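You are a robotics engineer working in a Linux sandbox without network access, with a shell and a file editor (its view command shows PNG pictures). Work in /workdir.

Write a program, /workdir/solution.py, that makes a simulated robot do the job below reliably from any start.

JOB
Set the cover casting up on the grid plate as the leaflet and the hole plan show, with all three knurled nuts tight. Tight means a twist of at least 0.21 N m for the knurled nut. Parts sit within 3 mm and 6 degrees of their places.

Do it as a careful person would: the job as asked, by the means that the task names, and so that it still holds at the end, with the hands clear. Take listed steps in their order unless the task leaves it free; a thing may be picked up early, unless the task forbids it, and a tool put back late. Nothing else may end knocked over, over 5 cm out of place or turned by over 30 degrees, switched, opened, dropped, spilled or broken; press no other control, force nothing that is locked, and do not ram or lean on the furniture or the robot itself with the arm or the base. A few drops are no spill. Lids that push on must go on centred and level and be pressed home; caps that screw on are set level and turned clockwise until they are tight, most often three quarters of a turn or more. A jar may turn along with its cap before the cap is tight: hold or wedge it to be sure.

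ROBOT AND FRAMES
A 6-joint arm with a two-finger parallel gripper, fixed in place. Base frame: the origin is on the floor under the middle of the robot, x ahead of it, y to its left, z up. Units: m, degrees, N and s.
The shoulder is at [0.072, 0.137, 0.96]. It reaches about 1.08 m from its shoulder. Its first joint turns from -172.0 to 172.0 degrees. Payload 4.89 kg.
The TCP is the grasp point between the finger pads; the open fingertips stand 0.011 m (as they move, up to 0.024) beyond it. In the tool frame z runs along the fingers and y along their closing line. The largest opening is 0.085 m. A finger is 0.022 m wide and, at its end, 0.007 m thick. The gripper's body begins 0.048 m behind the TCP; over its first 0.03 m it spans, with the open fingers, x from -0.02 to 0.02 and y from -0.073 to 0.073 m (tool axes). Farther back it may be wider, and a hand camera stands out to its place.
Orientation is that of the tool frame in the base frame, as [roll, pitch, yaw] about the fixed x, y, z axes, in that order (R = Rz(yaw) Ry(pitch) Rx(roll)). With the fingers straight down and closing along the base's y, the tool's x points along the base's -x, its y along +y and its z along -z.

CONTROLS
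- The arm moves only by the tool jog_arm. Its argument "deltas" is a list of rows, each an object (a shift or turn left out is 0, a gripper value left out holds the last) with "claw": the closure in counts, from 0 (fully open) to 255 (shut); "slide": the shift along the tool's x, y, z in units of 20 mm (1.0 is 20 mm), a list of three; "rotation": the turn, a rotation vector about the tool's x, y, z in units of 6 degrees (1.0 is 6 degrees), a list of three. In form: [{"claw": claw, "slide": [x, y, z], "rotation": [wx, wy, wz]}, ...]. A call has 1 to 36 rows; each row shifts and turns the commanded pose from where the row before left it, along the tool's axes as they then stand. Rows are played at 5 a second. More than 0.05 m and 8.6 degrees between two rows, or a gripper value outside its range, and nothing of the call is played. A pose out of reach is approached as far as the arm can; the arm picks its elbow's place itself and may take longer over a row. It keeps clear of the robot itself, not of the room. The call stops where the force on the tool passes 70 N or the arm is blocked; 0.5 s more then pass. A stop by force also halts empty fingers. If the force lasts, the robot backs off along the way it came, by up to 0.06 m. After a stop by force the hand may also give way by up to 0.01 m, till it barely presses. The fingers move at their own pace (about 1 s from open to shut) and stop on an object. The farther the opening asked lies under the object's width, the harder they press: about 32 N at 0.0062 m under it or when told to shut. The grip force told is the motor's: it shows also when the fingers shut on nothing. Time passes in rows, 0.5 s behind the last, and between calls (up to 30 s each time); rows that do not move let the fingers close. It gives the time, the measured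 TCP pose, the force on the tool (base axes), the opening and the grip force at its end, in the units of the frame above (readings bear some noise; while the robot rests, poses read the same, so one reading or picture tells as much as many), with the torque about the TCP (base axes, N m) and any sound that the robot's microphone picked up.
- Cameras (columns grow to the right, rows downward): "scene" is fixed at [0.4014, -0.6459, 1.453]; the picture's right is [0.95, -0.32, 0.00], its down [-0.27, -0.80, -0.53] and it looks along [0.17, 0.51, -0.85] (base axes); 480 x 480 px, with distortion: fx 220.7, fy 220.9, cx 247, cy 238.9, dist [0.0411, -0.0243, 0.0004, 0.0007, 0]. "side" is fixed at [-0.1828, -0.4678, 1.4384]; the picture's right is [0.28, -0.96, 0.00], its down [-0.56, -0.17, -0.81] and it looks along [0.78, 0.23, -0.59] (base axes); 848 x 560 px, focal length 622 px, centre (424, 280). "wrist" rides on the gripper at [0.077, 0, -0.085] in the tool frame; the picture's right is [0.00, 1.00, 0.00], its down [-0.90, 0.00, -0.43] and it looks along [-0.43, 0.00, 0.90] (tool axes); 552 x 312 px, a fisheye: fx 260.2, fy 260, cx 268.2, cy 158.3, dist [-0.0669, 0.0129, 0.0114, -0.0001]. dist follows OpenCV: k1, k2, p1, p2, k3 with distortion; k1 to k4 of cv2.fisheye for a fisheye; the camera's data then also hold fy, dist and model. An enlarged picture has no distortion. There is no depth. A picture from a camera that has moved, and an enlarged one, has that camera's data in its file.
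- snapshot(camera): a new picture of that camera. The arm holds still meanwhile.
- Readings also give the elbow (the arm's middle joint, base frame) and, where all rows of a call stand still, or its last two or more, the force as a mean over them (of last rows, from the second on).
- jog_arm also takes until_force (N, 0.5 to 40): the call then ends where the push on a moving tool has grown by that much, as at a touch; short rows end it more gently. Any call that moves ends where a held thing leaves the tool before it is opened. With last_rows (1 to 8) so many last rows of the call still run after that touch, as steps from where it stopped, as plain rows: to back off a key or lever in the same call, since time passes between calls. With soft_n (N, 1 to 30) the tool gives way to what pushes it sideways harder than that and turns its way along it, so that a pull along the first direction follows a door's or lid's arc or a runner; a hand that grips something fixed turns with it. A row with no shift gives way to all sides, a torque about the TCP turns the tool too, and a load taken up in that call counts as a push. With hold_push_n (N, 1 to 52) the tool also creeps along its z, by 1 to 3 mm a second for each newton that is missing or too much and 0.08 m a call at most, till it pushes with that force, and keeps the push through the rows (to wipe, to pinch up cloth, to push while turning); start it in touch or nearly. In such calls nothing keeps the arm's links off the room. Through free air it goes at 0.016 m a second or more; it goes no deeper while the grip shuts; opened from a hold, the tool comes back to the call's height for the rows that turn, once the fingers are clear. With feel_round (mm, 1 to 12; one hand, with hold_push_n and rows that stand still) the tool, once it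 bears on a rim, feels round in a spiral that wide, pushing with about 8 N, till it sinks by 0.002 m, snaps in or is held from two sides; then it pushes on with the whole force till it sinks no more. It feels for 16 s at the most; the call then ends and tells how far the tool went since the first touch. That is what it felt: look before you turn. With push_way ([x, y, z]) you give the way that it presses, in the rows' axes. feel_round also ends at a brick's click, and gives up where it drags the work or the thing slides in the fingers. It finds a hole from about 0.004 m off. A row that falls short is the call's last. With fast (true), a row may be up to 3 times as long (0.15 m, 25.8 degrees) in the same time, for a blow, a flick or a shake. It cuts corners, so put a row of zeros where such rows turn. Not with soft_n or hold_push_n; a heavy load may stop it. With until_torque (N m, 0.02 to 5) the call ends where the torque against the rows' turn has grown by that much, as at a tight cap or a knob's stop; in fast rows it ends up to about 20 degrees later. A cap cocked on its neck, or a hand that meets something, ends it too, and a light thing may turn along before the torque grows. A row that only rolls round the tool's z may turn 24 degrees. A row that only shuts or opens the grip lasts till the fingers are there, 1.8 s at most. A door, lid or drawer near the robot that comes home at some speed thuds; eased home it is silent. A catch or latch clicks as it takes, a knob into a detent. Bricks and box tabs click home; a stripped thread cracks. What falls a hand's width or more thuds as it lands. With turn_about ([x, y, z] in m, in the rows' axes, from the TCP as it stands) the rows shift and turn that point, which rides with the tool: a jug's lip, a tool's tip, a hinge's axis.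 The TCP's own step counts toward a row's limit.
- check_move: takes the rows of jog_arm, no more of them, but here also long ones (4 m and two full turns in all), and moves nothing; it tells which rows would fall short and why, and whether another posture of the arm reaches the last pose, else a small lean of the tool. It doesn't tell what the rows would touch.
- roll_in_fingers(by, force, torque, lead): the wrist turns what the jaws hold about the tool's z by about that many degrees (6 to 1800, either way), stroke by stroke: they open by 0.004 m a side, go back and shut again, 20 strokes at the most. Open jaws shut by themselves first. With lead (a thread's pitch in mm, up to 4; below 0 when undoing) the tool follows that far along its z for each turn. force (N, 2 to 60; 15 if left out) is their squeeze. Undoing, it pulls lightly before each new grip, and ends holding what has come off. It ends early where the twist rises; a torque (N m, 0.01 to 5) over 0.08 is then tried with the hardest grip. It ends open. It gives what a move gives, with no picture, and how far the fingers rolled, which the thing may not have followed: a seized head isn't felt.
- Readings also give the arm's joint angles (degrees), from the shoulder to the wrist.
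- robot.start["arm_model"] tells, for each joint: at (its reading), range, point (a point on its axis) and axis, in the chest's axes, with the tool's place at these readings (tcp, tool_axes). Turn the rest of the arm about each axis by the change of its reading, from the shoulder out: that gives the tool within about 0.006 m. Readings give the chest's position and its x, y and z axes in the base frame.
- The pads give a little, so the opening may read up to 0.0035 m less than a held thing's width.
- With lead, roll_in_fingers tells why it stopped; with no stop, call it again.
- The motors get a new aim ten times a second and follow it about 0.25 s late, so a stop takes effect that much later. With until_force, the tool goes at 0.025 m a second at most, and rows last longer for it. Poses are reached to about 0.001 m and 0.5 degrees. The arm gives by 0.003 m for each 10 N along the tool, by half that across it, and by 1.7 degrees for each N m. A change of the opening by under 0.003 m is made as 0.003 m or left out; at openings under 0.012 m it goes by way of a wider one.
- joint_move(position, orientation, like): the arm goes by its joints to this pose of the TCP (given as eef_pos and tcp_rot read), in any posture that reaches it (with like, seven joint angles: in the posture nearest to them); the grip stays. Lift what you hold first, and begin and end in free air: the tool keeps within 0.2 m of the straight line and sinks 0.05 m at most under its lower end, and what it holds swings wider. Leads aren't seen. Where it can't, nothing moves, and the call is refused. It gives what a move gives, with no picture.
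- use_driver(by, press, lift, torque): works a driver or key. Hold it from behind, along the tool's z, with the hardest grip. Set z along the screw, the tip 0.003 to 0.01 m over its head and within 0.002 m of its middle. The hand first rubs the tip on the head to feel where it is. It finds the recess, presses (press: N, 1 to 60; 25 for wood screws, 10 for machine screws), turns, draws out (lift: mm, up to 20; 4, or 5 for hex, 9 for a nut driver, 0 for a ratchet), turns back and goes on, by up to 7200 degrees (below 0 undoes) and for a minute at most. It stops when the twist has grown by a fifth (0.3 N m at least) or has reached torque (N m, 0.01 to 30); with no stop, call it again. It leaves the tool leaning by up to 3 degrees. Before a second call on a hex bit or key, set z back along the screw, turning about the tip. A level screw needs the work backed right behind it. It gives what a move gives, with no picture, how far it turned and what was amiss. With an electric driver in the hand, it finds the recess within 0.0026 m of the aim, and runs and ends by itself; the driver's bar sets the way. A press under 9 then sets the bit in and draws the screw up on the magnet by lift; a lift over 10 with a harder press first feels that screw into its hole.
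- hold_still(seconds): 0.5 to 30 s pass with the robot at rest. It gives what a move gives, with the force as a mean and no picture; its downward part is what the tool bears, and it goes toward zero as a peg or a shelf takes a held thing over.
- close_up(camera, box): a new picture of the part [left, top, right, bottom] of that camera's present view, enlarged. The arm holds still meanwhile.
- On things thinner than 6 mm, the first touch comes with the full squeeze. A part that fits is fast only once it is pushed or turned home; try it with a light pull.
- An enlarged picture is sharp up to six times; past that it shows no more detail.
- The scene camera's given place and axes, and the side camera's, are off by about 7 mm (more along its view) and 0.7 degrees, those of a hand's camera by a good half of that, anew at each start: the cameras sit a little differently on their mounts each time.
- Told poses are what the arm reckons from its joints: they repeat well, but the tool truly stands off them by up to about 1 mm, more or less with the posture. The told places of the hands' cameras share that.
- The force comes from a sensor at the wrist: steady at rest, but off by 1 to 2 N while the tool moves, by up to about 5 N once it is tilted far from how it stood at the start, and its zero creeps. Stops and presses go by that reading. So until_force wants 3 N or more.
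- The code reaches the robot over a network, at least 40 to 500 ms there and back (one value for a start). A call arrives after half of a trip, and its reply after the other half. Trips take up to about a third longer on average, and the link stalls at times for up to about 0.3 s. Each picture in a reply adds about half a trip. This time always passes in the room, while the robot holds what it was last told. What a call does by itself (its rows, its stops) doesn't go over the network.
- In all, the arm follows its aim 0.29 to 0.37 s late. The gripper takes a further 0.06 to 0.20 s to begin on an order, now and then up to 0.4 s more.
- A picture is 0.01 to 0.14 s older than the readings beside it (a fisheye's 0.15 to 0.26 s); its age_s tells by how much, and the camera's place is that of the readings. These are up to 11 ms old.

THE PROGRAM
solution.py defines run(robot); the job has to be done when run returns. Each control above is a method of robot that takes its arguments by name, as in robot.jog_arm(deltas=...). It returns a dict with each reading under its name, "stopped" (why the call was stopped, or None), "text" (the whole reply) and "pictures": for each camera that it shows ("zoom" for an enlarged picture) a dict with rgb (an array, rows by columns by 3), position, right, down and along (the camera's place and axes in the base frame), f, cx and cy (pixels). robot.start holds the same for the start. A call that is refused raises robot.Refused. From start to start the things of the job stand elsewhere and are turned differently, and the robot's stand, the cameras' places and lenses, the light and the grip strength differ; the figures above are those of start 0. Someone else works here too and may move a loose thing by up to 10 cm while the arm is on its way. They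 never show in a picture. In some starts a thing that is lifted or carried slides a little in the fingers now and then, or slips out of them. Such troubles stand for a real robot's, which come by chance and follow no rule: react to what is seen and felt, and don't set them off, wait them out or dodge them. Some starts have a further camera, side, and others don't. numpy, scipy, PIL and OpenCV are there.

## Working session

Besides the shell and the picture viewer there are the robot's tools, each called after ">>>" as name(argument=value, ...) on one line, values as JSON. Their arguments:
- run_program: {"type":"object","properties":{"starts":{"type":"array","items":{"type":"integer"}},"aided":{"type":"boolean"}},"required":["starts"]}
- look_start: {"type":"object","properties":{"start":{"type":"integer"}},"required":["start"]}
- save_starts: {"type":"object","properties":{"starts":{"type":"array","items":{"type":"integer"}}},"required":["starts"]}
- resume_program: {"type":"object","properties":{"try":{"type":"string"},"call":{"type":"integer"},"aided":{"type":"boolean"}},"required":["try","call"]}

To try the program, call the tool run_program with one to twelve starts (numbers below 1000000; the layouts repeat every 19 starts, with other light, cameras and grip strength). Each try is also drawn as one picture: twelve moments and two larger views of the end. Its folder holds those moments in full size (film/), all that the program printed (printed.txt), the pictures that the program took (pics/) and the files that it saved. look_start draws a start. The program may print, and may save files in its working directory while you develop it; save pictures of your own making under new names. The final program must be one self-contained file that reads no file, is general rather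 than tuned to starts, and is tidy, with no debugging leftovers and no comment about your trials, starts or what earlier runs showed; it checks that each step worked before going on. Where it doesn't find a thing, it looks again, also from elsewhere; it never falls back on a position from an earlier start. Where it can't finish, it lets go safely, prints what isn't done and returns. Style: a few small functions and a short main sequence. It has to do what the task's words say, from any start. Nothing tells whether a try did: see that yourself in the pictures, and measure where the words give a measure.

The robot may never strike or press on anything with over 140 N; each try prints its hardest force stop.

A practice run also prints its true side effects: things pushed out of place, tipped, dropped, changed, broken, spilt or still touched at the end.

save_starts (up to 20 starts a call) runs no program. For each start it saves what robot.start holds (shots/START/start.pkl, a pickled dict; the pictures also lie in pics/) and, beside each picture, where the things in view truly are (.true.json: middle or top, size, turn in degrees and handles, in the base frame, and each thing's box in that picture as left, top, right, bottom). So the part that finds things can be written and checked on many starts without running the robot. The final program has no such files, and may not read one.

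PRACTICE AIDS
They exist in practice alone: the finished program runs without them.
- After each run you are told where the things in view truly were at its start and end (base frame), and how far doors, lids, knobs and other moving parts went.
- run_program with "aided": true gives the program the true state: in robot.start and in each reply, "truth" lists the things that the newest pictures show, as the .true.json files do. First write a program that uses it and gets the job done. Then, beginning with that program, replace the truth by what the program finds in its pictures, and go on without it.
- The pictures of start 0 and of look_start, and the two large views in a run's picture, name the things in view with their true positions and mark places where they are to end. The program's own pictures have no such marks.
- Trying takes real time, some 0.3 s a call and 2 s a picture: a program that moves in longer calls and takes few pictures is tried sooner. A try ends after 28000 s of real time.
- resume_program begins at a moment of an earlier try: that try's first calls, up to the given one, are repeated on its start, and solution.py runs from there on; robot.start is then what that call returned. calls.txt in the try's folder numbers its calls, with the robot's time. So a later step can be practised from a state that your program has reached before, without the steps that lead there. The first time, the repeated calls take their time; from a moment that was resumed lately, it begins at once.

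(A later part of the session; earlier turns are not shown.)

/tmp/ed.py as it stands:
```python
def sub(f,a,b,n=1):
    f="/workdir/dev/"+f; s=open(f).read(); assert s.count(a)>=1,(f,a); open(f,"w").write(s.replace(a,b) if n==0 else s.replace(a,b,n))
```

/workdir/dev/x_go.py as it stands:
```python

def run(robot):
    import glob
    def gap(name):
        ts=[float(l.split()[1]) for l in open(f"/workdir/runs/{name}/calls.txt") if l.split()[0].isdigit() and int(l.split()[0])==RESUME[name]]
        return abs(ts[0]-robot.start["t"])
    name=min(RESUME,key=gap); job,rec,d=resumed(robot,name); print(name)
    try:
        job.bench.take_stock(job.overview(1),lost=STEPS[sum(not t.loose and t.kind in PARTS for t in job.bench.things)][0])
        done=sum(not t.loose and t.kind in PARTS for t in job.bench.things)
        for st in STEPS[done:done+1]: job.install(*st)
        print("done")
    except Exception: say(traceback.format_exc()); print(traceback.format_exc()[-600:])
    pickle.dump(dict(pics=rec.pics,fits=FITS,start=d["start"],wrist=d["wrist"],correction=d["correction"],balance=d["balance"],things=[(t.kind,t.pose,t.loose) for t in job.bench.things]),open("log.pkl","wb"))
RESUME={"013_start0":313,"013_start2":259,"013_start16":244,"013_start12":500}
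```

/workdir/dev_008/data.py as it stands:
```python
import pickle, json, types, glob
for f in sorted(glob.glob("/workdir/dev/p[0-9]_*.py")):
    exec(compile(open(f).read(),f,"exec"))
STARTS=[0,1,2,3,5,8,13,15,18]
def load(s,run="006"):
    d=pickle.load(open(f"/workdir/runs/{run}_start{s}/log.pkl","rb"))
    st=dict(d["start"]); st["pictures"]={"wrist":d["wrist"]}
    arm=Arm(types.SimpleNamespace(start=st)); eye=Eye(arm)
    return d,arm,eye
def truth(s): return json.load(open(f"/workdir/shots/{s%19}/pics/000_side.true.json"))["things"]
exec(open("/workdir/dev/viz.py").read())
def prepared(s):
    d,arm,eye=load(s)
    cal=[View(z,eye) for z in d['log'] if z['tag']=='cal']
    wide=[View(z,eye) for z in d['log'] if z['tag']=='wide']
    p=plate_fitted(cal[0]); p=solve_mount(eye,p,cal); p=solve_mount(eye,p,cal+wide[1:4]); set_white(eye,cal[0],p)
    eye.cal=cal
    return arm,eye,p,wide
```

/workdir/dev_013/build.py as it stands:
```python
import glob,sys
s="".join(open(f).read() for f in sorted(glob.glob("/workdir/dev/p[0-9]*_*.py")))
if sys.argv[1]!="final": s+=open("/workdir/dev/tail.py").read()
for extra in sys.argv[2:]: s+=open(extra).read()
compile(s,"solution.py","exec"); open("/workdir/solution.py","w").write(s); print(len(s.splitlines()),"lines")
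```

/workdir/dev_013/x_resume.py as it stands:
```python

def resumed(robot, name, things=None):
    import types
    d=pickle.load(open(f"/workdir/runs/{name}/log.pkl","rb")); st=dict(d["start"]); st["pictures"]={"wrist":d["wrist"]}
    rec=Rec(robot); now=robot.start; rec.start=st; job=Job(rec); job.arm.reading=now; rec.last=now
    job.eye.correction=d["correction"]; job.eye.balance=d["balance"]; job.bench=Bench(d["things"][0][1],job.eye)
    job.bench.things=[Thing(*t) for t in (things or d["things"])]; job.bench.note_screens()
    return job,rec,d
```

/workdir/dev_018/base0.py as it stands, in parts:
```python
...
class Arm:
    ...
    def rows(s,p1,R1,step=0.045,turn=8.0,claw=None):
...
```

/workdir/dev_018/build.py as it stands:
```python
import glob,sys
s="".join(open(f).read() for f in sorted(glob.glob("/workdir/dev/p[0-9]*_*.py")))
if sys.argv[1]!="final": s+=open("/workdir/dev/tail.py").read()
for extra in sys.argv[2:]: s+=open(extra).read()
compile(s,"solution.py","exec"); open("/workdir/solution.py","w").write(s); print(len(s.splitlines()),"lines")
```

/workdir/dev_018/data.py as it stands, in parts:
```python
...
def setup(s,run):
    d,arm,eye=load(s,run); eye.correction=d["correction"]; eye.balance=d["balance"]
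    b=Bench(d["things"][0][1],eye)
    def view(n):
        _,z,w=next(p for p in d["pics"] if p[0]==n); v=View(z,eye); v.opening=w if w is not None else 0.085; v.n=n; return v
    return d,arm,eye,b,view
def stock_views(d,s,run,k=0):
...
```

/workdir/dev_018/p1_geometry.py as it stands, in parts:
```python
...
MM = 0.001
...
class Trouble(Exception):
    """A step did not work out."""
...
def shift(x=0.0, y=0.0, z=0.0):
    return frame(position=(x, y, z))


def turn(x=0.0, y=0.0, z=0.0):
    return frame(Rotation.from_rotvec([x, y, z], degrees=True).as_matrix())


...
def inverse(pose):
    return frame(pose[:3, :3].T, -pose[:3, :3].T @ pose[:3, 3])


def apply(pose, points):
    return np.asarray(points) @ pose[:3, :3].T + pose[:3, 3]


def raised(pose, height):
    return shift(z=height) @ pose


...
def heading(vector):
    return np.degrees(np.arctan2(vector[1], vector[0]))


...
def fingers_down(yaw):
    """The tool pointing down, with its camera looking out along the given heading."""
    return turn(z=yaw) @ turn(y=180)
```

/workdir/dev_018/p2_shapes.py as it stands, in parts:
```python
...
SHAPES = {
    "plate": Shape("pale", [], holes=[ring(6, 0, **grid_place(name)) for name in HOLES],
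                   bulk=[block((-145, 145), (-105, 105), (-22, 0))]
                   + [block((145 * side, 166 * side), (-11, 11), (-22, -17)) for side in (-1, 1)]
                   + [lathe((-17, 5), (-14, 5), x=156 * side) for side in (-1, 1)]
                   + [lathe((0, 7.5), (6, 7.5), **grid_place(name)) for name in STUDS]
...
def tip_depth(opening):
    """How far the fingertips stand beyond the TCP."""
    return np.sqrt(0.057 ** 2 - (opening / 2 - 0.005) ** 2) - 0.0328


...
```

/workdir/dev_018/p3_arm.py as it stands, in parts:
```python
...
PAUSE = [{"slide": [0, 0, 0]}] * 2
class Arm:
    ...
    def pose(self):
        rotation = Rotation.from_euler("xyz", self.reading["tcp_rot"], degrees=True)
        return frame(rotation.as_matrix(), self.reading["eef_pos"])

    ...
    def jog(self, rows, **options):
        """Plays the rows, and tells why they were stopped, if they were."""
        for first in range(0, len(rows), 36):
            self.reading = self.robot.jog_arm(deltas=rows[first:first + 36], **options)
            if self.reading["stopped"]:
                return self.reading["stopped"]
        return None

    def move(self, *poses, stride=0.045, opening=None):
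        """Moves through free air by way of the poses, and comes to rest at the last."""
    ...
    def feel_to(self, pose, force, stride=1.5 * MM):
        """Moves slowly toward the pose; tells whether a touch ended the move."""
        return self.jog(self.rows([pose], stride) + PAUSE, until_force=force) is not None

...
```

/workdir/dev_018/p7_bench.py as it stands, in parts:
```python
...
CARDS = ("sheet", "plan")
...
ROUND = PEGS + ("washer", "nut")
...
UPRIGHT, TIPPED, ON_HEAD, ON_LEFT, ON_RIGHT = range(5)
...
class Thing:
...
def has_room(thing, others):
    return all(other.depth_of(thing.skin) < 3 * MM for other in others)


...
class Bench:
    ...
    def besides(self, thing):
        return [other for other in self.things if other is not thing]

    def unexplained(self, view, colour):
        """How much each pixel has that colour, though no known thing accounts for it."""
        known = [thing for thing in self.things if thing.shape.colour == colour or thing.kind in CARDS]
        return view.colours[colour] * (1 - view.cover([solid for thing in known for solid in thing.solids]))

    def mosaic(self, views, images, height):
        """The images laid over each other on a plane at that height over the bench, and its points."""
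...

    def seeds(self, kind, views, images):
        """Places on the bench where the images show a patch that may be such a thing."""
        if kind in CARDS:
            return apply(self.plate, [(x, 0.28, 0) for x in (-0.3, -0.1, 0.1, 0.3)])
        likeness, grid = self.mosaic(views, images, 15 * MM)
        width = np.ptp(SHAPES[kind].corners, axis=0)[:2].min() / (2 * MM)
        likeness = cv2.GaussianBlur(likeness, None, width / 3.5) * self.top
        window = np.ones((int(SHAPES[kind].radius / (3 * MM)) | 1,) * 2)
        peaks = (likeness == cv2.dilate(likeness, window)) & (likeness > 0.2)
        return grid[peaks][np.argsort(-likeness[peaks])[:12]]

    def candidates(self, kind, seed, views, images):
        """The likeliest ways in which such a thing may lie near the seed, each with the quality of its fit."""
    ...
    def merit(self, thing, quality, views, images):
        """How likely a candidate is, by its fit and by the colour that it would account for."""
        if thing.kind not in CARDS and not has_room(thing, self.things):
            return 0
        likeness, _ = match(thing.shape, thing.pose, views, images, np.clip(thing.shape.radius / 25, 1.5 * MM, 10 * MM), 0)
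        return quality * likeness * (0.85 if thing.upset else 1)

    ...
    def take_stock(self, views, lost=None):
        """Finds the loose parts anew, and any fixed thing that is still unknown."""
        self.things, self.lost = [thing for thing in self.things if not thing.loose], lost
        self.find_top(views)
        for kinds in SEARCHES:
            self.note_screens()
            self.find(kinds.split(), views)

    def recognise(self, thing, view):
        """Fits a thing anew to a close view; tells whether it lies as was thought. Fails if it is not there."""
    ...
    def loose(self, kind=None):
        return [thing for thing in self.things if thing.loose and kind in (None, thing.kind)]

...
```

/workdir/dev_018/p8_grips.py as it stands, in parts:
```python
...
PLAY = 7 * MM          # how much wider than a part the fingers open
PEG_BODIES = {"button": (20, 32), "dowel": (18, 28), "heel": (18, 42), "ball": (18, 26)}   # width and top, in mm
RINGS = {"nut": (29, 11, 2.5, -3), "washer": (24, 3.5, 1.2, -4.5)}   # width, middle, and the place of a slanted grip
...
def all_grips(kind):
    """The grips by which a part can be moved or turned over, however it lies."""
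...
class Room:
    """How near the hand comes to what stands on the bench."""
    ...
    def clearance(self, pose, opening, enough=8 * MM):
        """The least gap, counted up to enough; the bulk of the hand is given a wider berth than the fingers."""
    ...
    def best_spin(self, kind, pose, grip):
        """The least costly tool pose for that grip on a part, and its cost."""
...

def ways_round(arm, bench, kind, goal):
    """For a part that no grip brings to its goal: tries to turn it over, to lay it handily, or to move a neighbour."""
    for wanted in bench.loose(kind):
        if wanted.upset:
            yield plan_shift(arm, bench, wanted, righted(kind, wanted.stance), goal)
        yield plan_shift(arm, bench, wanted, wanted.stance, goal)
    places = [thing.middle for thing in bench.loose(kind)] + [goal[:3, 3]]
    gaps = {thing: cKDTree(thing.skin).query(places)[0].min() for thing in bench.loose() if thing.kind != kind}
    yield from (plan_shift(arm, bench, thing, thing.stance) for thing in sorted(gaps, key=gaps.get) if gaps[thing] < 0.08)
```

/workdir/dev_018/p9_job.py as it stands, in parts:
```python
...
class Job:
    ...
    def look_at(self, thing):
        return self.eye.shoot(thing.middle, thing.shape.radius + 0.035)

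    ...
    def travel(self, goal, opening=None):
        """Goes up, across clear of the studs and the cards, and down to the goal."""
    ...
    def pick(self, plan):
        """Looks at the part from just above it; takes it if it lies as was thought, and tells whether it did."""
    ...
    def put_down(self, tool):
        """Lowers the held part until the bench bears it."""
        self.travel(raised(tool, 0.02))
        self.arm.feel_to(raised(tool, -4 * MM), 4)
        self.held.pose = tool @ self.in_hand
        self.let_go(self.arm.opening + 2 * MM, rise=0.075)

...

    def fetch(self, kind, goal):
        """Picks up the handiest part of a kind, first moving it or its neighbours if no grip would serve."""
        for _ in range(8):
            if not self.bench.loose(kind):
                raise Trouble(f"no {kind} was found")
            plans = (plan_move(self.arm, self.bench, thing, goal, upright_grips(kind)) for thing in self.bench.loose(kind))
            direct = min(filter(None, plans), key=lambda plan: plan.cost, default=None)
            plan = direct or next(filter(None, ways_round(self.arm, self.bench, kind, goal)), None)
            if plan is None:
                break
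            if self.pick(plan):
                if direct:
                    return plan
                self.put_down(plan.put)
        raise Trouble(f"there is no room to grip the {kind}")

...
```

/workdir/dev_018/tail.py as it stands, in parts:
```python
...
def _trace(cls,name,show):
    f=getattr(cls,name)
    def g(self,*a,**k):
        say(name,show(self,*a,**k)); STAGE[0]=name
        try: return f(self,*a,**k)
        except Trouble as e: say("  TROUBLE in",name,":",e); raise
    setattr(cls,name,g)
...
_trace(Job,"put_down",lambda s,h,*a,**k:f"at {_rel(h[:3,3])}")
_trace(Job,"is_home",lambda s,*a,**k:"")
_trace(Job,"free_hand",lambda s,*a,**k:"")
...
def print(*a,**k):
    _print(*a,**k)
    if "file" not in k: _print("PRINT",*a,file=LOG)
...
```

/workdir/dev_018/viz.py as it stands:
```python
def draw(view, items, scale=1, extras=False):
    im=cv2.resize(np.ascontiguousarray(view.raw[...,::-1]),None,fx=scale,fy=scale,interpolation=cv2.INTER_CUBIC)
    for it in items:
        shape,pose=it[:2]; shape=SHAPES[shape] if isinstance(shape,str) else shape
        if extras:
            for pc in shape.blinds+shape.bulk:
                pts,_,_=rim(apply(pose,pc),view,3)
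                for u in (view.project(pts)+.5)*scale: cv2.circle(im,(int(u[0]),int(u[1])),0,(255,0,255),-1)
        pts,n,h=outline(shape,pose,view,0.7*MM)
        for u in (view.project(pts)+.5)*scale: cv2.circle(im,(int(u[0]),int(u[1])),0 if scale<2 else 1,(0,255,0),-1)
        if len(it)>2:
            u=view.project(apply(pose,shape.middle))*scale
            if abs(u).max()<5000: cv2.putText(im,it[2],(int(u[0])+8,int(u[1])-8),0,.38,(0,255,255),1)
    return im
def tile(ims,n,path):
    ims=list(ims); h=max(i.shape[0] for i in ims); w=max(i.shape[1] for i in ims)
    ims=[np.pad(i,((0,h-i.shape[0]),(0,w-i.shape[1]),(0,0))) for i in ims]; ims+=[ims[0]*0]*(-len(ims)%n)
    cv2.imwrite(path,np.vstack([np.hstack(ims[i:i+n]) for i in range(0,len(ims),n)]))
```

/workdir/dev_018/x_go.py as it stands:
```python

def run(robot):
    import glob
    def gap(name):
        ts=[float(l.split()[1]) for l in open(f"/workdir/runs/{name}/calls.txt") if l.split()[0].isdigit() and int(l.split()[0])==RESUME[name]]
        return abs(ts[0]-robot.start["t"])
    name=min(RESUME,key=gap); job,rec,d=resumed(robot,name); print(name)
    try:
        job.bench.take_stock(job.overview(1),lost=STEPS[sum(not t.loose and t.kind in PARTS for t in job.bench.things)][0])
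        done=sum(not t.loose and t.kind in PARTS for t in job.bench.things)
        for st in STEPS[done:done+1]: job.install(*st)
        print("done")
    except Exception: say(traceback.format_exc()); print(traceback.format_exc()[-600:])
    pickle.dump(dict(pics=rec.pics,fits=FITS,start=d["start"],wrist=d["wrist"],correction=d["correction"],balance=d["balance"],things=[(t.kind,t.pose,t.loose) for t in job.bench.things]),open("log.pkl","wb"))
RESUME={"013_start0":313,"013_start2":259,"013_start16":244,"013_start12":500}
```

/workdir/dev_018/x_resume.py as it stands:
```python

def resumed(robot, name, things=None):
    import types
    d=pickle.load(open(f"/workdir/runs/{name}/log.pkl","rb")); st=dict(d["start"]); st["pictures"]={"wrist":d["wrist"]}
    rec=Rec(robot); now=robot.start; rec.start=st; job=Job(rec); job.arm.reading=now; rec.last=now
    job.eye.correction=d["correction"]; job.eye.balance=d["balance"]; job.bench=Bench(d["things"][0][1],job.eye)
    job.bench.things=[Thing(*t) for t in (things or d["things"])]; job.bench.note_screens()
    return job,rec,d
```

View /workdir/runs/018_start15/stock218.jpg

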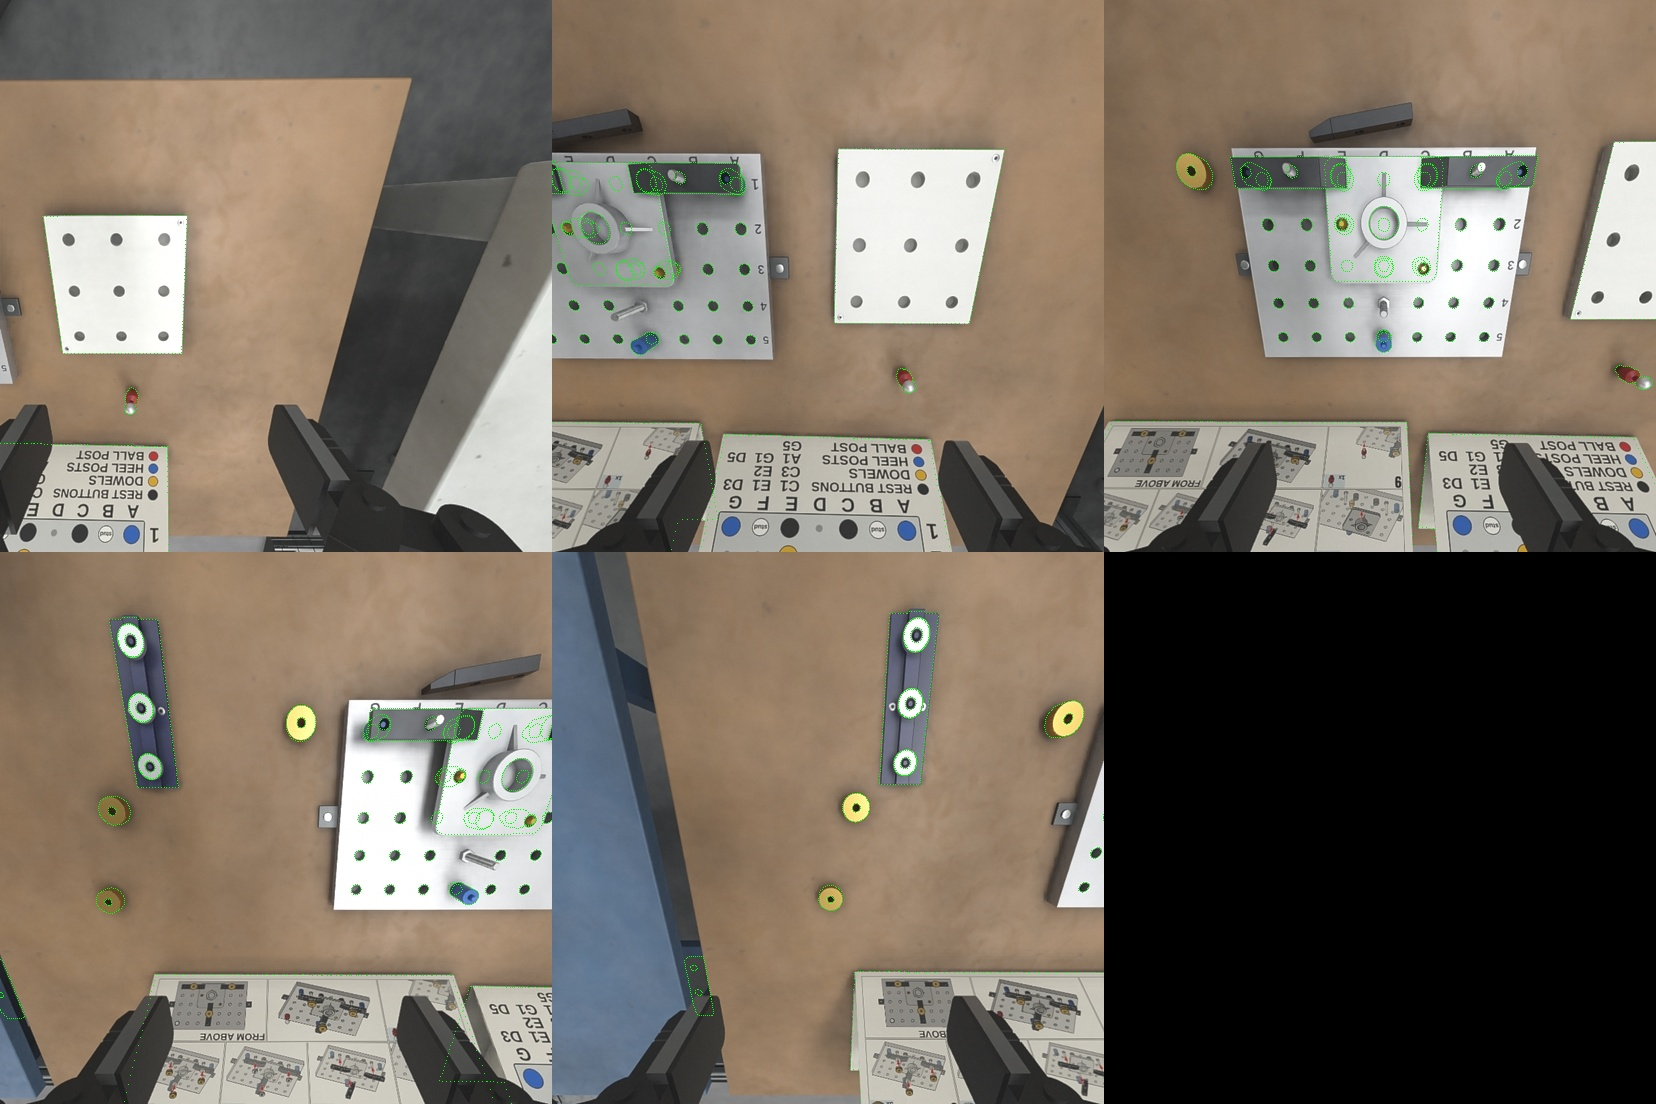

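```bash
cd /workdir/dev; cat > t_dbg.py <<'E'
import sys,time
exec(open("data.py").read())
run,s,k=sys.argv[1],int(sys.argv[2]),int(sys.argv[3]); kind=sys.argv[4]
d,arm,eye,b,view=setup(s,run); views=[view(n) for n in stock_views(d,s,run,k)]
first=views[0].n; F=[f for f in d["fits"] if f[0]<first]
b.things=[Thing(*t) for t in F[-1][9]]
b.take_stock(views,lost=kind)
rel=lambda p:np.round(apply(inverse(b.plate),p)*1000)
print([(t.kind,rel(t.middle),t.stance) for t in b.loose(kind)])
b.things=[t for t in b.things if not(t.loose and t.kind==kind)]
images=[b.unexplained(v,SHAPES[kind].colour) for v in views]
for seed in b.seeds(kind,views,images):
    print("seed",rel(seed))
    for t,q in b.candidates(kind,seed,views,images):
        print("    ",rel(t.middle),t.stance,round(q,2),"room",has_room(t,b.things),"merit",round(b.merit(t,q,views,images),2))
m,_=b.mosaic(views,images,0.015)
cv2.imwrite("/workdir/v/a.jpg",np.vstack([m*255,b.top*255])[::-1])
E
python3 t_dbg.py 018 15 2 clamp
```

```text
[('clamp', array([609., 234., -15.]), np.int64(0))]
seed [  26. -124.   -7.]
     [  22. -124.  -16.] 0 0.44 room True merit 0.21
     [  24. -121.  -16.] 0 0.47 room True merit 0.15
     [  54. -114.   27.] 1 0.33 room True merit 0.08
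     [  58. -112.   27.] 1 0.31 room True merit 0.07
     [  22. -126.  -11.] 4 0.85 room True merit 0.44
     [  26. -126.  -11.] 4 0.46 room True merit 0.19
seed [-592.  242.   -7.]
     [-609.  253.  -16.] 0 0.53 room True merit 0.24
     [-609.  268.  -16.] 0 0.45 room True merit 0.19
     [-604.  244.  -11.] 3 0.5 room True merit 0.19
     [-604.  252.  -11.] 3 0.45 room True merit 0.17
seed [-592.  300.   -7.]
     [-609.  258.  -16.] 0 0.49 room True merit 0.22
     [-609.  270.  -16.] 0 0.45 room True merit 0.19
     [-604.  259.  -11.] 3 0.42 room True merit 0.15
     [-604.  299.  -11.] 4 0.35 room True merit 0.1
seed [152.  -2.  -7.]
     [155.  36.  -7.] 2 0.38 room True merit 0.09
     [153.  37. -16.] 0 0.3 room False merit 0
     [160.  -1.  27.] 1 0.38 room True merit 0.09
     [160.  -1.  27.] 1 0.37 room True merit 0.09
     [148. -38.  16.] 4 0.31 room False merit 0
     [149.  35.  11.] 3 0.33 room False merit 0
seed [-592. -164.   -7.]
     [-610. -128.  -16.] 0 0.36 room True merit 0.13
     [-610. -143.  -16.] 0 0.37 room True merit 0.14
     [-605. -130.  -11.] 4 0.37 room True merit 0.11
     [-605. -135.  -11.] 3 0.35 room True merit 0.1
seed [-156.   -4.   -7.]
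     [-119.   -0.  -16.] 0 0.84 room False merit 0
     [-126.   -7.   17.] 2 0.29 room False merit 0
     [-163.   -3.   35.] 1 0.38 room True merit 0.11
     [-161.   -8.   35.] 1 0.37 room True merit 0.09
     [-119.   -1.  -11.] 3 0.3 room False merit 0
     [-120.   -0.   -3.] 3 0.25 room False merit 0
seed [-590. -224.   -7.]
     [-610. -190.  -16.] 0 0.37 room True merit 0.13
     [-556. -245.  -16.] 0 0.27 room True merit 0.09
     [-605. -189.  -11.] 4 0.36 room True merit 0.12
     [-584. -274.  -11.] 3 0.0 room True merit 0.0
seed [-592.  -90.   -7.]
     [-610. -100.  -16.] 0 0.36 room True merit 0.12
     [-610.  -63.  -16.] 0 0.34 room True merit 0.11
     [-605.  -45.  -11.] 3 0.41 room True merit 0.12
     [-605.  -45.  -11.] 3 0.41 room True merit 0.12
seed [-592.   28.   -7.]
     [-610.   23.  -16.] 0 0.32 room True merit 0.1
     [-610.   62.  -16.] 0 0.31 room True merit 0.1
     [-605.   50.  -11.] 4 0.32 room True merit 0.09
     [-605.   70.  -11.] 4 0.32 room True merit 0.09
seed [-592.  -38.   -7.]
     [-610.  -63.  -16.] 0 0.34 room True merit 0.11
     [-610.   -8.  -16.] 0 0.33 room True merit 0.1
     [-605.  -54.  -11.] 3 0.34 room True merit 0.1
     [-605.   -1.  -11.] 4 0.33 room True merit 0.1
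seed [588. 276.  -7.]
     [609. 234. -15.] 0 0.74 room True merit 0.54
     [609. 234. -15.] 0 0.73 room True merit 0.54
     [604. 234. -11.] 3 0.5 room True merit 0.21
     [605. 234. -11.] 4 0.55 room True merit 0.23
seed [-46. -42.  -7.]
     [-80. -60. -16.] 0 0.0 room False merit 0
     [-96. -49.  79.] 1 0.12 room True merit 0.02
     [-14. -39.  79.] 1 0.28 room False merit 0
     [-83. -63.  41.] 3 0.15 room True merit 0.01
     [-72. -65. -11.] 3 0.18 room False merit 0[ WARN:0@62.224] global loadsave.cpp:1063 imwrite_ Unsupported depth image for selected encoder is fallbacked to CV_8U.
```

```bash
cd /workdir/dev; cat /tmp/ed.py; python3 - <<'E'
exec(open("/tmp/ed.py").read())
sub("p7_bench.py",'''    def seeds(self, kind, views, images):''','''    def is_over_top(self, point):
        return np.linalg.norm((self.grid[self.top > 0] - point)[:, :2], axis=1).min() < 2 * MM

    def seeds(self, kind, views, images):''')
sub("p7_bench.py","likeness = cv2.GaussianBlur(likeness, None, width / 3.5) * self.top","likeness = cv2.GaussianBlur(likeness * self.top, None, width / 3.5)")
sub("p7_bench.py","if thing.kind not in CARDS and not has_room(thing, self.things):","if thing.kind not in CARDS and not (has_room(thing, self.things) and self.is_over_top(thing.middle)):")
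sub("p8_grips.py",'''def ways_round(''','''def plan_drag(arm, bench, thing):
    """For a part too hemmed in to grip: where to press the shut fingers on it, and the slide that frees it best."""
    room, skin, options = Room(arm, bench, without=thing), thing.skin, []
    top = skin[skin[:, 2] > skin[:, 2].max() - MM].mean(0)
    presses = [shift(*top) @ fingers_down(yaw) @ shift(z=-tip_depth(0)) for yaw in range(0, 360, 15)]
    would_roll = thing.kind in ROUND and thing.stance == TIPPED
    for bearing in heading(thing.pose[:3, 2]) + np.arange(0, 360, 180 if would_roll else 45):
        slides = [shift(*turn(z=bearing)[:3, 0] * length) for length in np.linspace(0, DRAG, 5)]
        path = [Thing(thing.kind, slide @ thing.pose) for slide in slides]
        if all(has_room(stage, bench.besides(thing)) for stage in path) and bench.is_over_top(path[-1].middle):
            gaps = [min(room.clearance(move @ press, 0) for move in [shift(z=0.03), *slides]) for press in presses]
            cost = min(grip.cost + room.best_spin(thing.kind, path[-1].pose, grip)[0] for grip in all_grips(thing.kind))
            if max(gaps) > 0.8 * MM and cost < np.inf:
                options.append((cost, presses[np.argmax(gaps)], slides[-1]))
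    return min(options, key=lambda option: option[0])[1:] if options else None


def ways_round(''')
sub("p8_grips.py",'''PEG_BODIES =''','''DRAG = 40 * MM         # how far a hemmed-in part is slid
PEG_BODIES =''')
sub("p9_job.py",'''    def fetch(self, kind, goal):''','''    def drag_free(self, kind):
        """Slides a part of that kind to where it can be gripped, with the shut fingers pressed on its top."""
        for thing in self.bench.loose(kind):
            plan = plan_drag(self.arm, self.bench, thing)
            if plan:
                press, slide = plan
                approach = inverse(thing.pose) @ press
                self.travel(raised(press, 0.07), 0.02)
                if self.bench.recognise(thing, self.look_at(thing)):
                    self.arm.move(raised(thing.pose @ approach, 0.03), opening=0)
                    self.arm.feel_to(raised(thing.pose @ approach, -4 * MM), 3)
                    self.arm.jog(self.arm.rows([slide @ self.arm.pose], 3 * MM) + PAUSE, hold_push_n=5)
                    self.arm.move(raised(self.arm.pose, 0.075), stride=0.015)
                    thing.pose = slide @ thing.pose
                return
        raise Trouble(f"there is no room to grip the {kind}")

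    def fetch(self, kind, goal):''')
sub("p9_job.py",'''            if plan is None:
                break
            if self.pick(plan):
                if direct:
                    return plan
                self.put_down(plan.put)
        raise Trouble(f"there is no room to grip the {kind}")''','''            if plan is None:
                self.drag_free(kind)
            elif self.pick(plan):
                if direct:
                    return plan
                self.put_down(plan.put)
        raise Trouble(f"the {kind} could not be brought to hand")''')
sub("tail.py",'''_trace(Job,"is_home"''','''_trace(Job,"drag_free",lambda s,*a,**k:f"{a}")
_trace(Job,"is_home"''')
E
python3 t_dbg.py 018 15 2 clamp | head -30; grep -n "^ *#\(6[5-9]\|7[0-3]\) " /workdir/runs/018_start6/log.txt | cut -c1-150;  sed -n 275,296p /workdir/runs/018_start15/log.txt | cut -c1-150
```

```text
def sub(f,a,b,n=1):
    f="/workdir/dev/"+f; s=open(f).read(); assert s.count(a)>=1,(f,a); open(f,"w").write(s.replace(a,b) if n==0 else s.replace(a,b,n))
[('clamp', array([  22., -126.,  -11.]), np.int64(4))]
seed [  26. -124.   -7.]
     [  22. -124.  -16.] 0 0.44 room True merit 0.21
     [  24. -121.  -16.] 0 0.47 room True merit 0.15
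     [  54. -114.   27.] 1 0.33 room True merit 0.08
     [  58. -112.   27.] 1 0.31 room True merit 0.07
     [  22. -126.  -11.] 4 0.85 room True merit 0.44
     [  26. -126.  -11.] 4 0.46 room True merit 0.19
seed [152.  -2.  -7.]
     [155.  36.  -7.] 2 0.38 room True merit 0.09
     [153.  37. -16.] 0 0.3 room False merit 0
     [160.  -1.  27.] 1 0.38 room True merit 0.09
     [160.  -1.  27.] 1 0.37 room True merit 0.09
     [148. -38.  16.] 4 0.31 room False merit 0
     [149.  35.  11.] 3 0.33 room False merit 0
seed [-156.   -4.   -7.]
     [-119.   -0.  -16.] 0 0.84 room False merit 0
     [-126.   -7.   17.] 2 0.29 room False merit 0
     [-163.   -3.   35.] 1 0.38 room True merit 0.11
     [-161.   -8.   35.] 1 0.37 room True merit 0.09
     [-119.   -1.  -11.] 3 0.3 room False merit 0
     [-120.   -0.   -3.] 3 0.25 room False merit 0
seed [-46. -42.  -7.]
     [-80. -60. -16.] 0 0.0 room False merit 0
     [-96. -49.  79.] 1 0.12 room True merit 0.02
     [-14. -39.  79.] 1 0.28 room False merit 0
     [-83. -63.  41.] 3 0.15 room True merit 0.01
     [-72. -65. -11.] 3 0.18 room False merit 0
seed [ 356. -118.   -7.]
     [ 335. -121.  -17.] 0 0.51 room False merit 0
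65:  #65 t=178 jog_arm rows=1  pos=[0.5901, -0.2767, 0.7828] F=[-0.8, -0.2, -1.8] T=[-0.07, -0.22, 0.04] w=0.0176 g=23.0 stop=None
66:  #66 t=180 jog_arm rows=6  pos=[0.59, -0.2766, 0.8127] F=[-1.0, 0.0, -3.7] T=[-0.11, -0.26, 0.02] w=0.0176 g=22.6 stop=None
68:  #67 t=185 jog_arm rows=21  pos=[0.9515, -0.4147, 0.8791] F=[-1.1, 0.1, -3.6] T=[-0.1, -0.29, 0.02] w=0.0176 g=23.0 stop=None
69:  #68 t=186 jog_arm rows=4  pos=[0.9514, -0.4155, 0.8021] F=[-1.3, 0.4, -2.9] T=[-0.12, -0.29, 0.02] w=0.0176 g=22.9 stop=None
70:  #69 t=190 jog_arm rows=18 {'until_force': 4} pos=[0.9519, -0.4158, 0.7827] F=[-1.0, -0.1, -2.2] T=[-0.06, -0.29, 0.04] w=0.0176 g=23.0 stop=stopp
71:  #70 t=191 jog_arm rows=1  pos=[0.9519, -0.4158, 0.7827] F=[-1.3, 0.1, -2.4] T=[-0.08, -0.3, 0.04] w=0.0268 g=0.0 stop=None
72:  #71 t=193 jog_arm rows=7  pos=[0.9518, -0.4156, 0.8579] F=[-1.4, 0.3, -2.9] T=[-0.12, -0.34, 0.01] w=0.0268 g=0.2 stop=None
75:  #72 t=198 jog_arm rows=13  pos=[0.8901, -0.041, 1.0508] F=[-0.4, 0.1, 0.0] T=[-0.01, -0.05, 0.0] w=0.0848 g=0.0 stop=None
  #200 t=463 jog_arm rows=3  pos=[0.5168, -0.2981, 0.8107] F=[0.2, -0.1, -0.2] T=[0.03, 0.02, 0.01] w=0.0296 g=0.1 stop=None
  #201 t=467 jog_arm rows=14 {'until_force': 5} pos=[0.517, -0.2983, 0.7662] F=[0.2, 0.3, 0.4] T=[-0.02, 0.02, -0.01] w=0.0296 g=0.2 stop=None
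  #202 t=468 jog_arm rows=1  pos=[0.517, -0.2983, 0.7663] F=[0.9, 0.4, 0.4] T=[-0.02, 0.05, -0.01] w=0.0221 g=44.0 stop=None
  #203 t=470 jog_arm rows=6  pos=[0.5172, -0.2986, 0.7962] F=[0.3, 0.2, -2.3] T=[-0.05, 0.02, -0.01] w=0.0221 g=43.4 stop=None
  #204 t=474 jog_arm rows=13  pos=[0.6037, -0.3547, 0.8632] F=[0.0, 0.1, -0.4] T=[-0.03, 0.0, -0.01] w=0.0307 g=0.1 stop=None
PRINT clamp for D4: TEST DROP at row 6
free_hand 
  #205 t=478 jog_arm rows=13  pos=[0.3693, -0.6782, 1.0527] F=[0.3, -0.4, -0.1] T=[0.06, 0.02, 0.01] w=0.0848 g=0.1 stop=None
  #207 t=480 jog_arm rows=7  pos=[0.4897, -0.5615, 1.0522] F=[0.4, -0.2, 0.0] T=[0.04, 0.02, 0.0] w=0.0848 g=0.0 stop=None
  #209 t=483 jog_arm rows=7  pos=[0.6082, -0.4415, 1.0523] F=[-0.4, -0.3, -0.3] T=[0.04, -0.07, -0.01] w=0.0848 g=0.1 stop=None
  #211 t=485 jog_arm rows=7  pos=[0.7264, -0.3238, 1.0517] F=[0.2, -0.3, -0.3] T=[0.02, 0.0, -0.01] w=0.0848 g=0.1 stop=None
  #213 t=488 jog_arm rows=7  pos=[0.8453, -0.2041, 1.052] F=[0.4, -0.6, -0.4] T=[0.08, 0.04, 0.01] w=0.0848 g=0.0 stop=None
  #215 t=490 jog_arm rows=6  pos=[0.8938, -0.0793, 1.0523] F=[0.2, -0.3, -0.4] T=[0.02, 0.01, -0.01] w=0.0848 g=0.0 stop=None
stock: sheet[177. 306.] plan[-212.  329.] rack[-300.  -25.] holder[ 345. -100.] washer[ 345. -150.] washer[345. -50.] washer[ 345. -100.] clamp[  22. 
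PRINT clamp for D4: there is no room to grip the clamp
free_hand 
  #217 t=522 jog_arm rows=4  pos=[0.8878, -0.1123, 1.052] F=[0.1, 0.5, -0.2] T=[-0.08, 0.02, -0.01] w=0.0848 g=0.1 stop=None
  #219 t=525 jog_arm rows=7  pos=[0.8496, -0.2728, 1.0524] F=[0.0, 0.0, -0.2] T=[0.01, -0.02, 0.01] w=0.0848 g=0.1 stop=None
  #221 t=527 jog_arm rows=8  pos=[0.7097, -0.4252, 1.0515] F=[0.8, 0.1, -0.4] T=[-0.01, 0.11, 0.01] w=0.0848 g=0.0 stop=None
  #223 t=530 jog_arm rows=8  pos=[0.561, -0.5728, 1.0521] F=[0.5, 0.0, -0.2] T=[0.0, 0.07, -0.02] w=0.0848 g=0.1 stop=None
  #225 t=533 jog_arm rows=8  pos=[0.413, -0.7233, 1.0508] F=[0.6, 0.1, -0.4] T=[-0.03, 0.09, -0.02] w=0.0848 g=0.2 stop=None
stock: sheet[177. 306.] plan[-212.  329.] rack[-300.  -25.] holder[ 345. -100.] washer[ 345. -150.] washer[345. -50.] washer[ 345. -100.] clamp[609. 2[ WARN:0@75.120] global loadsave.cpp:1063 imwrite_ Unsupported depth image for selected encoder is fallbacked to CV_8U.
```

```bash
cd /workdir/dev; sed -i 's/^RESUME=.*/RESUME={"018_start6":71,"018_start15":204}/' x_go.py; python3 build.py dev x_resume.py x_go.py; grep -n -B12 -A12 "no clear way" /workdir/runs/018_start10/log.txt | cut -c1-220 | head -60
```

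```text
1535 lines
98-  fit #94 button q=0.96 d=[ 0.6 -0.2 -0. ] r=[-4.4 -8.8  3. ]
99-  rivals [(0, 0.28), (1, 0.96), (1, 0.93), (2, 0.42)]
100-pick button at [-210.  199.  -12.] cost 4.9 lean 9/0
101-  #95 t=276 jog_arm rows=4  pos=[0.9261, -0.3469, 0.8621] F=[-0.8, -0.8, 0.2] T=[0.13, -0.11, 0.03] w=0.0393 g=0.1 stop=None
102-  #96 t=277 jog_arm rows=3  pos=[0.9259, -0.3471, 0.8372] F=[-0.8, -1.5, 0.0] T=[0.22, -0.12, 0.04] w=0.0393 g=0.1 stop=None
103-  fit #97 button q=0.87 d=[-0.   0.2 -0.1] r=[5.1 3.2 0.8]
104-  rivals [(0, 0.35), (1, 0.87), (1, 0.85), (2, 0.4)]
105-  #98 t=279 jog_arm rows=3  pos=[0.9269, -0.3484, 0.812] F=[-0.4, -0.1, -0.3] T=[0.03, -0.1, 0.01] w=0.0393 g=0.0 stop=None
106-  #99 t=283 jog_arm rows=14 {'until_force': 5} pos=[0.9262, -0.348, 0.767] F=[-0.6, -0.9, 0.2] T=[0.13, -0.09, 0.03] w=0.0393 g=0.1 stop=None
107-  #100 t=284 jog_arm rows=1  pos=[0.9262, -0.348, 0.7673] F=[-0.5, -0.9, 0.7] T=[0.1, -0.09, 0.02] w=0.0323 g=36.8 stop=None
108-  #101 t=286 jog_arm rows=6  pos=[0.9265, -0.3481, 0.7973] F=[-0.3, -0.2, -0.9] T=[0.04, -0.07, -0.01] w=0.0323 g=36.8 stop=None
109-put_down at [210.  50.   5.]
110:  TROUBLE in put_down : no clear way was found
111:PRINT button for D3: no clear way was found
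112-free_hand 
113-  #102 t=288 jog_arm rows=6  pos=[0.9262, -0.3479, 0.832] F=[-0.6, -0.2, -1.2] T=[0.05, -0.11, 0.01] w=0.0323 g=37.1 stop=None
114-put_down at [210.  50.   5.]
115:  TROUBLE in put_down : no clear way was found
116:  TROUBLE in free_hand : no clear way was found
117:PRINT button for D3: no clear way was found
118-free_hand 
119-  #103 t=291 jog_arm rows=6  pos=[0.9247, -0.3472, 0.8668] F=[-0.4, -0.1, -0.8] T=[0.02, -0.07, 0.0] w=0.0323 g=37.2 stop=None
120-put_down at [210.  50.   5.]
121-  #104 t=297 jog_arm rows=27  pos=[0.5263, -0.5388, 0.865] F=[-0.6, -0.4, -0.7] T=[0.07, -0.09, 0.02] w=0.0323 g=36.7 stop=None
122-  #105 t=299 jog_arm rows=4  pos=[0.5251, -0.5397, 0.7875] F=[-0.5, 0.0, -0.1] T=[0.01, -0.09, 0.01] w=0.0323 g=36.2 stop=None
123-  #106 t=303 jog_arm rows=19 {'until_force': 4} pos=[0.5253, -0.5399, 0.7677] F=[-0.2, 0.3, 0.6] T=[-0.04, -0.03, 0.01] w=0.0323 g=36.9 stop=stopped in row 17: the force on the tool changed by as much as was asked; t
124-  #107 t=304 jog_arm rows=1  pos=[0.5253, -0.5399, 0.7677] F=[-0.1, 0.3, 0.3] T=[-0.04, -0.01, 0.02] w=0.0413 g=0.0 stop=None
125-  #108 t=306 jog_arm rows=7  pos=[0.5249, -0.5395, 0.8429] F=[-0.7, 0.4, -0.6] T=[-0.04, -0.09, 0.0] w=0.0413 g=0.1 stop=None
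126-  #109 t=310 jog_arm rows=15  pos=[0.2997, -0.6118, 1.0517] F=[0.0, -0.3, -0.1] T=[0.08, 0.0, -0.01] w=0.0851 g=0.1 stop=None
127-  #111 t=313 jog_arm rows=7  pos=[0.4182, -0.4921, 1.053] F=[-0.9, 0.2, -0.2] T=[-0.02, -0.13, -0.02] w=0.0851 g=0.0 stop=None
128-  #113 t=315 jog_arm rows=7  pos=[0.538, -0.3733, 1.052] F=[-0.3, -0.4, 0.1] T=[0.06, -0.04, 0.0] w=0.0851 g=0.0 stop=None
129-  #115 t=318 jog_arm rows=7  pos=[0.6564, -0.2543, 1.0522] F=[-0.2, -0.2, 0.4] T=[0.04, -0.04, 0.01] w=0.0851 g=0.0 stop=None
```

>>> resume_program(try="018_start6", call=71)

```text
start 6: the program ran to its end; ended at 321 s after 46 calls; force stops 0; side effects: none; picture: runs/019_start6/film.png
truly, at the start (base frame, m): rest button middle [0.691, -0.272, 0.756], turned 70.0 degrees; rest button middle [0.729, -0.222, 0.756], turned -48.0 degrees; rest button middle [1.102, -0.063, 0.756], turned -64.0 degrees; bullet dowel middle [1.048, -0.33, 0.763], turned -116.0 degrees; bullet dowel middle [1.048, -0.222, 0.763], turned -177.0 degrees; heel post middle [0.83, -0.068, 0.764], turned 155.0 degrees; heel post middle [0.906, 0.02, 0.764], turned -56.0 degrees; heel post middle [0.825, -0.144, 0.764], turned 49.0 degrees; probe ball post middle [0.597, -0.283, 0.766], turned -154.0 degrees; cover casting middle [0.669, -0.59, 0.756], turned 6.0 degrees; strap clamp middle [0.52, -0.34, 0.746], turned -136.0 degrees; thick washer middle [0.432, -0.495, 0.755], turned -135.0 degrees; strap clamp middle [0.404, -0.659, 0.746], turned -26.0 degrees; thick washer middle [0.467, -0.53, 0.755], turned -135.0 degrees; strap clamp middle [0.513, -0.726, 0.746], turned 72.0 degrees; thick washer middle [0.502, -0.565, 0.755], turned -135.0 degrees
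truly, at the end (base frame, m): rest button middle [0.666, -0.308, 0.75], turned -60.0 degrees; rest button middle [0.697, -0.328, 0.766], turned 135.0 degrees; rest button middle [0.753, -0.272, 0.766], turned -109.0 degrees; bullet dowel middle [1.048, -0.33, 0.763], turned -116.0 degrees; bullet dowel middle [1.048, -0.222, 0.763], turned -177.0 degrees; heel post middle [0.83, -0.068, 0.764], turned 155.0 degrees; heel post middle [0.906, 0.02, 0.764], turned -56.0 degrees; heel post middle [0.825, -0.144, 0.764], turned 49.0 degrees; probe ball post middle [0.96, -0.42, 0.766], turned -139.0 degrees; cover casting middle [0.669, -0.59, 0.756], turned 6.0 degrees; strap clamp middle [0.52, -0.34, 0.746], turned -136.0 degrees; thick washer middle [0.432, -0.495, 0.755], turned -135.0 degrees; strap clamp middle [0.404, -0.659, 0.746], turned -26.0 degrees; thick washer middle [0.467, -0.53, 0.755], turned -135.0 degrees; strap clamp middle [0.513, -0.726, 0.746], turned 72.0 degrees; thick washer middle [0.502, -0.565, 0.755], turned -135.0 degrees
018_start6
done
```

>>> resume_program(try="018_start15", call=204)

```text
start 15: the program ran to its end; ended at 644 s after 56 calls; force stops 0; side effects: none; picture: runs/020_start15/film.png
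truly, at the start (base frame, m): rest button middle [0.986, -0.012, 0.756], turned -9.0 degrees; rest button middle [0.759, -0.241, 0.756], turned 13.0 degrees; rest button middle [0.906, -0.335, 0.756], turned 67.0 degrees; bullet dowel middle [0.806, -0.26, 0.763], turned -98.0 degrees; bullet dowel middle [1.036, -0.179, 0.763], turned 62.0 degrees; heel post middle [0.9, -0.063, 0.764], turned -74.0 degrees; heel post middle [0.731, -0.192, 0.749], turned 139.0 degrees; heel post middle [0.593, -0.23, 0.764], turned -17.0 degrees; probe ball post middle [0.987, -0.265, 0.766], turned -95.0 degrees; cover casting middle [0.515, -0.632, 0.756], turned -161.0 degrees; strap clamp middle [0.517, -0.297, 0.746], turned 52.0 degrees; thick washer middle [0.325, -0.53, 0.755], turned -135.0 degrees; strap clamp middle [0.394, -0.466, 0.746], turned -124.0 degrees; thick washer middle [0.361, -0.566, 0.755], turned -135.0 degrees; strap clamp middle [0.276, -0.619, 0.746], turned 141.0 degrees; thick washer middle [0.396, -0.601, 0.755], turned -135.0 degrees
truly, at the end (base frame, m): rest button middle [0.591, -0.363, 0.766], turned -99.0 degrees; rest button middle [0.676, -0.392, 0.766], turned -77.0 degrees; rest button middle [0.647, -0.307, 0.766], turned 98.0 degrees; bullet dowel middle [0.704, -0.364, 0.774], turned -114.0 degrees; bullet dowel middle [0.619, -0.392, 0.773], turned 77.0 degrees; heel post middle [0.534, -0.42, 0.774], turned -163.0 degrees; heel post middle [0.732, -0.449, 0.774], turned 46.0 degrees; heel post middle [0.704, -0.251, 0.774], turned 43.0 degrees; probe ball post middle [0.987, -0.265, 0.766], turned -95.0 degrees; cover casting middle [0.648, -0.364, 0.798], turned -135.0 degrees; strap clamp middle [0.705, -0.421, 0.798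], turned -45.0 degrees; thick washer middle [0.325, -0.53, 0.755], turned -135.0 degrees; strap clamp middle [0.561, -0.394, 0.798], turned -135.0 degrees; thick washer middle [0.361, -0.566, 0.755], turned -135.0 degrees; strap clamp middle [0.677, -0.278, 0.798], turned 45.0 degrees; thick washer middle [0.396, -0.601, 0.755], turned -135.0 degrees
018_start15
done
```

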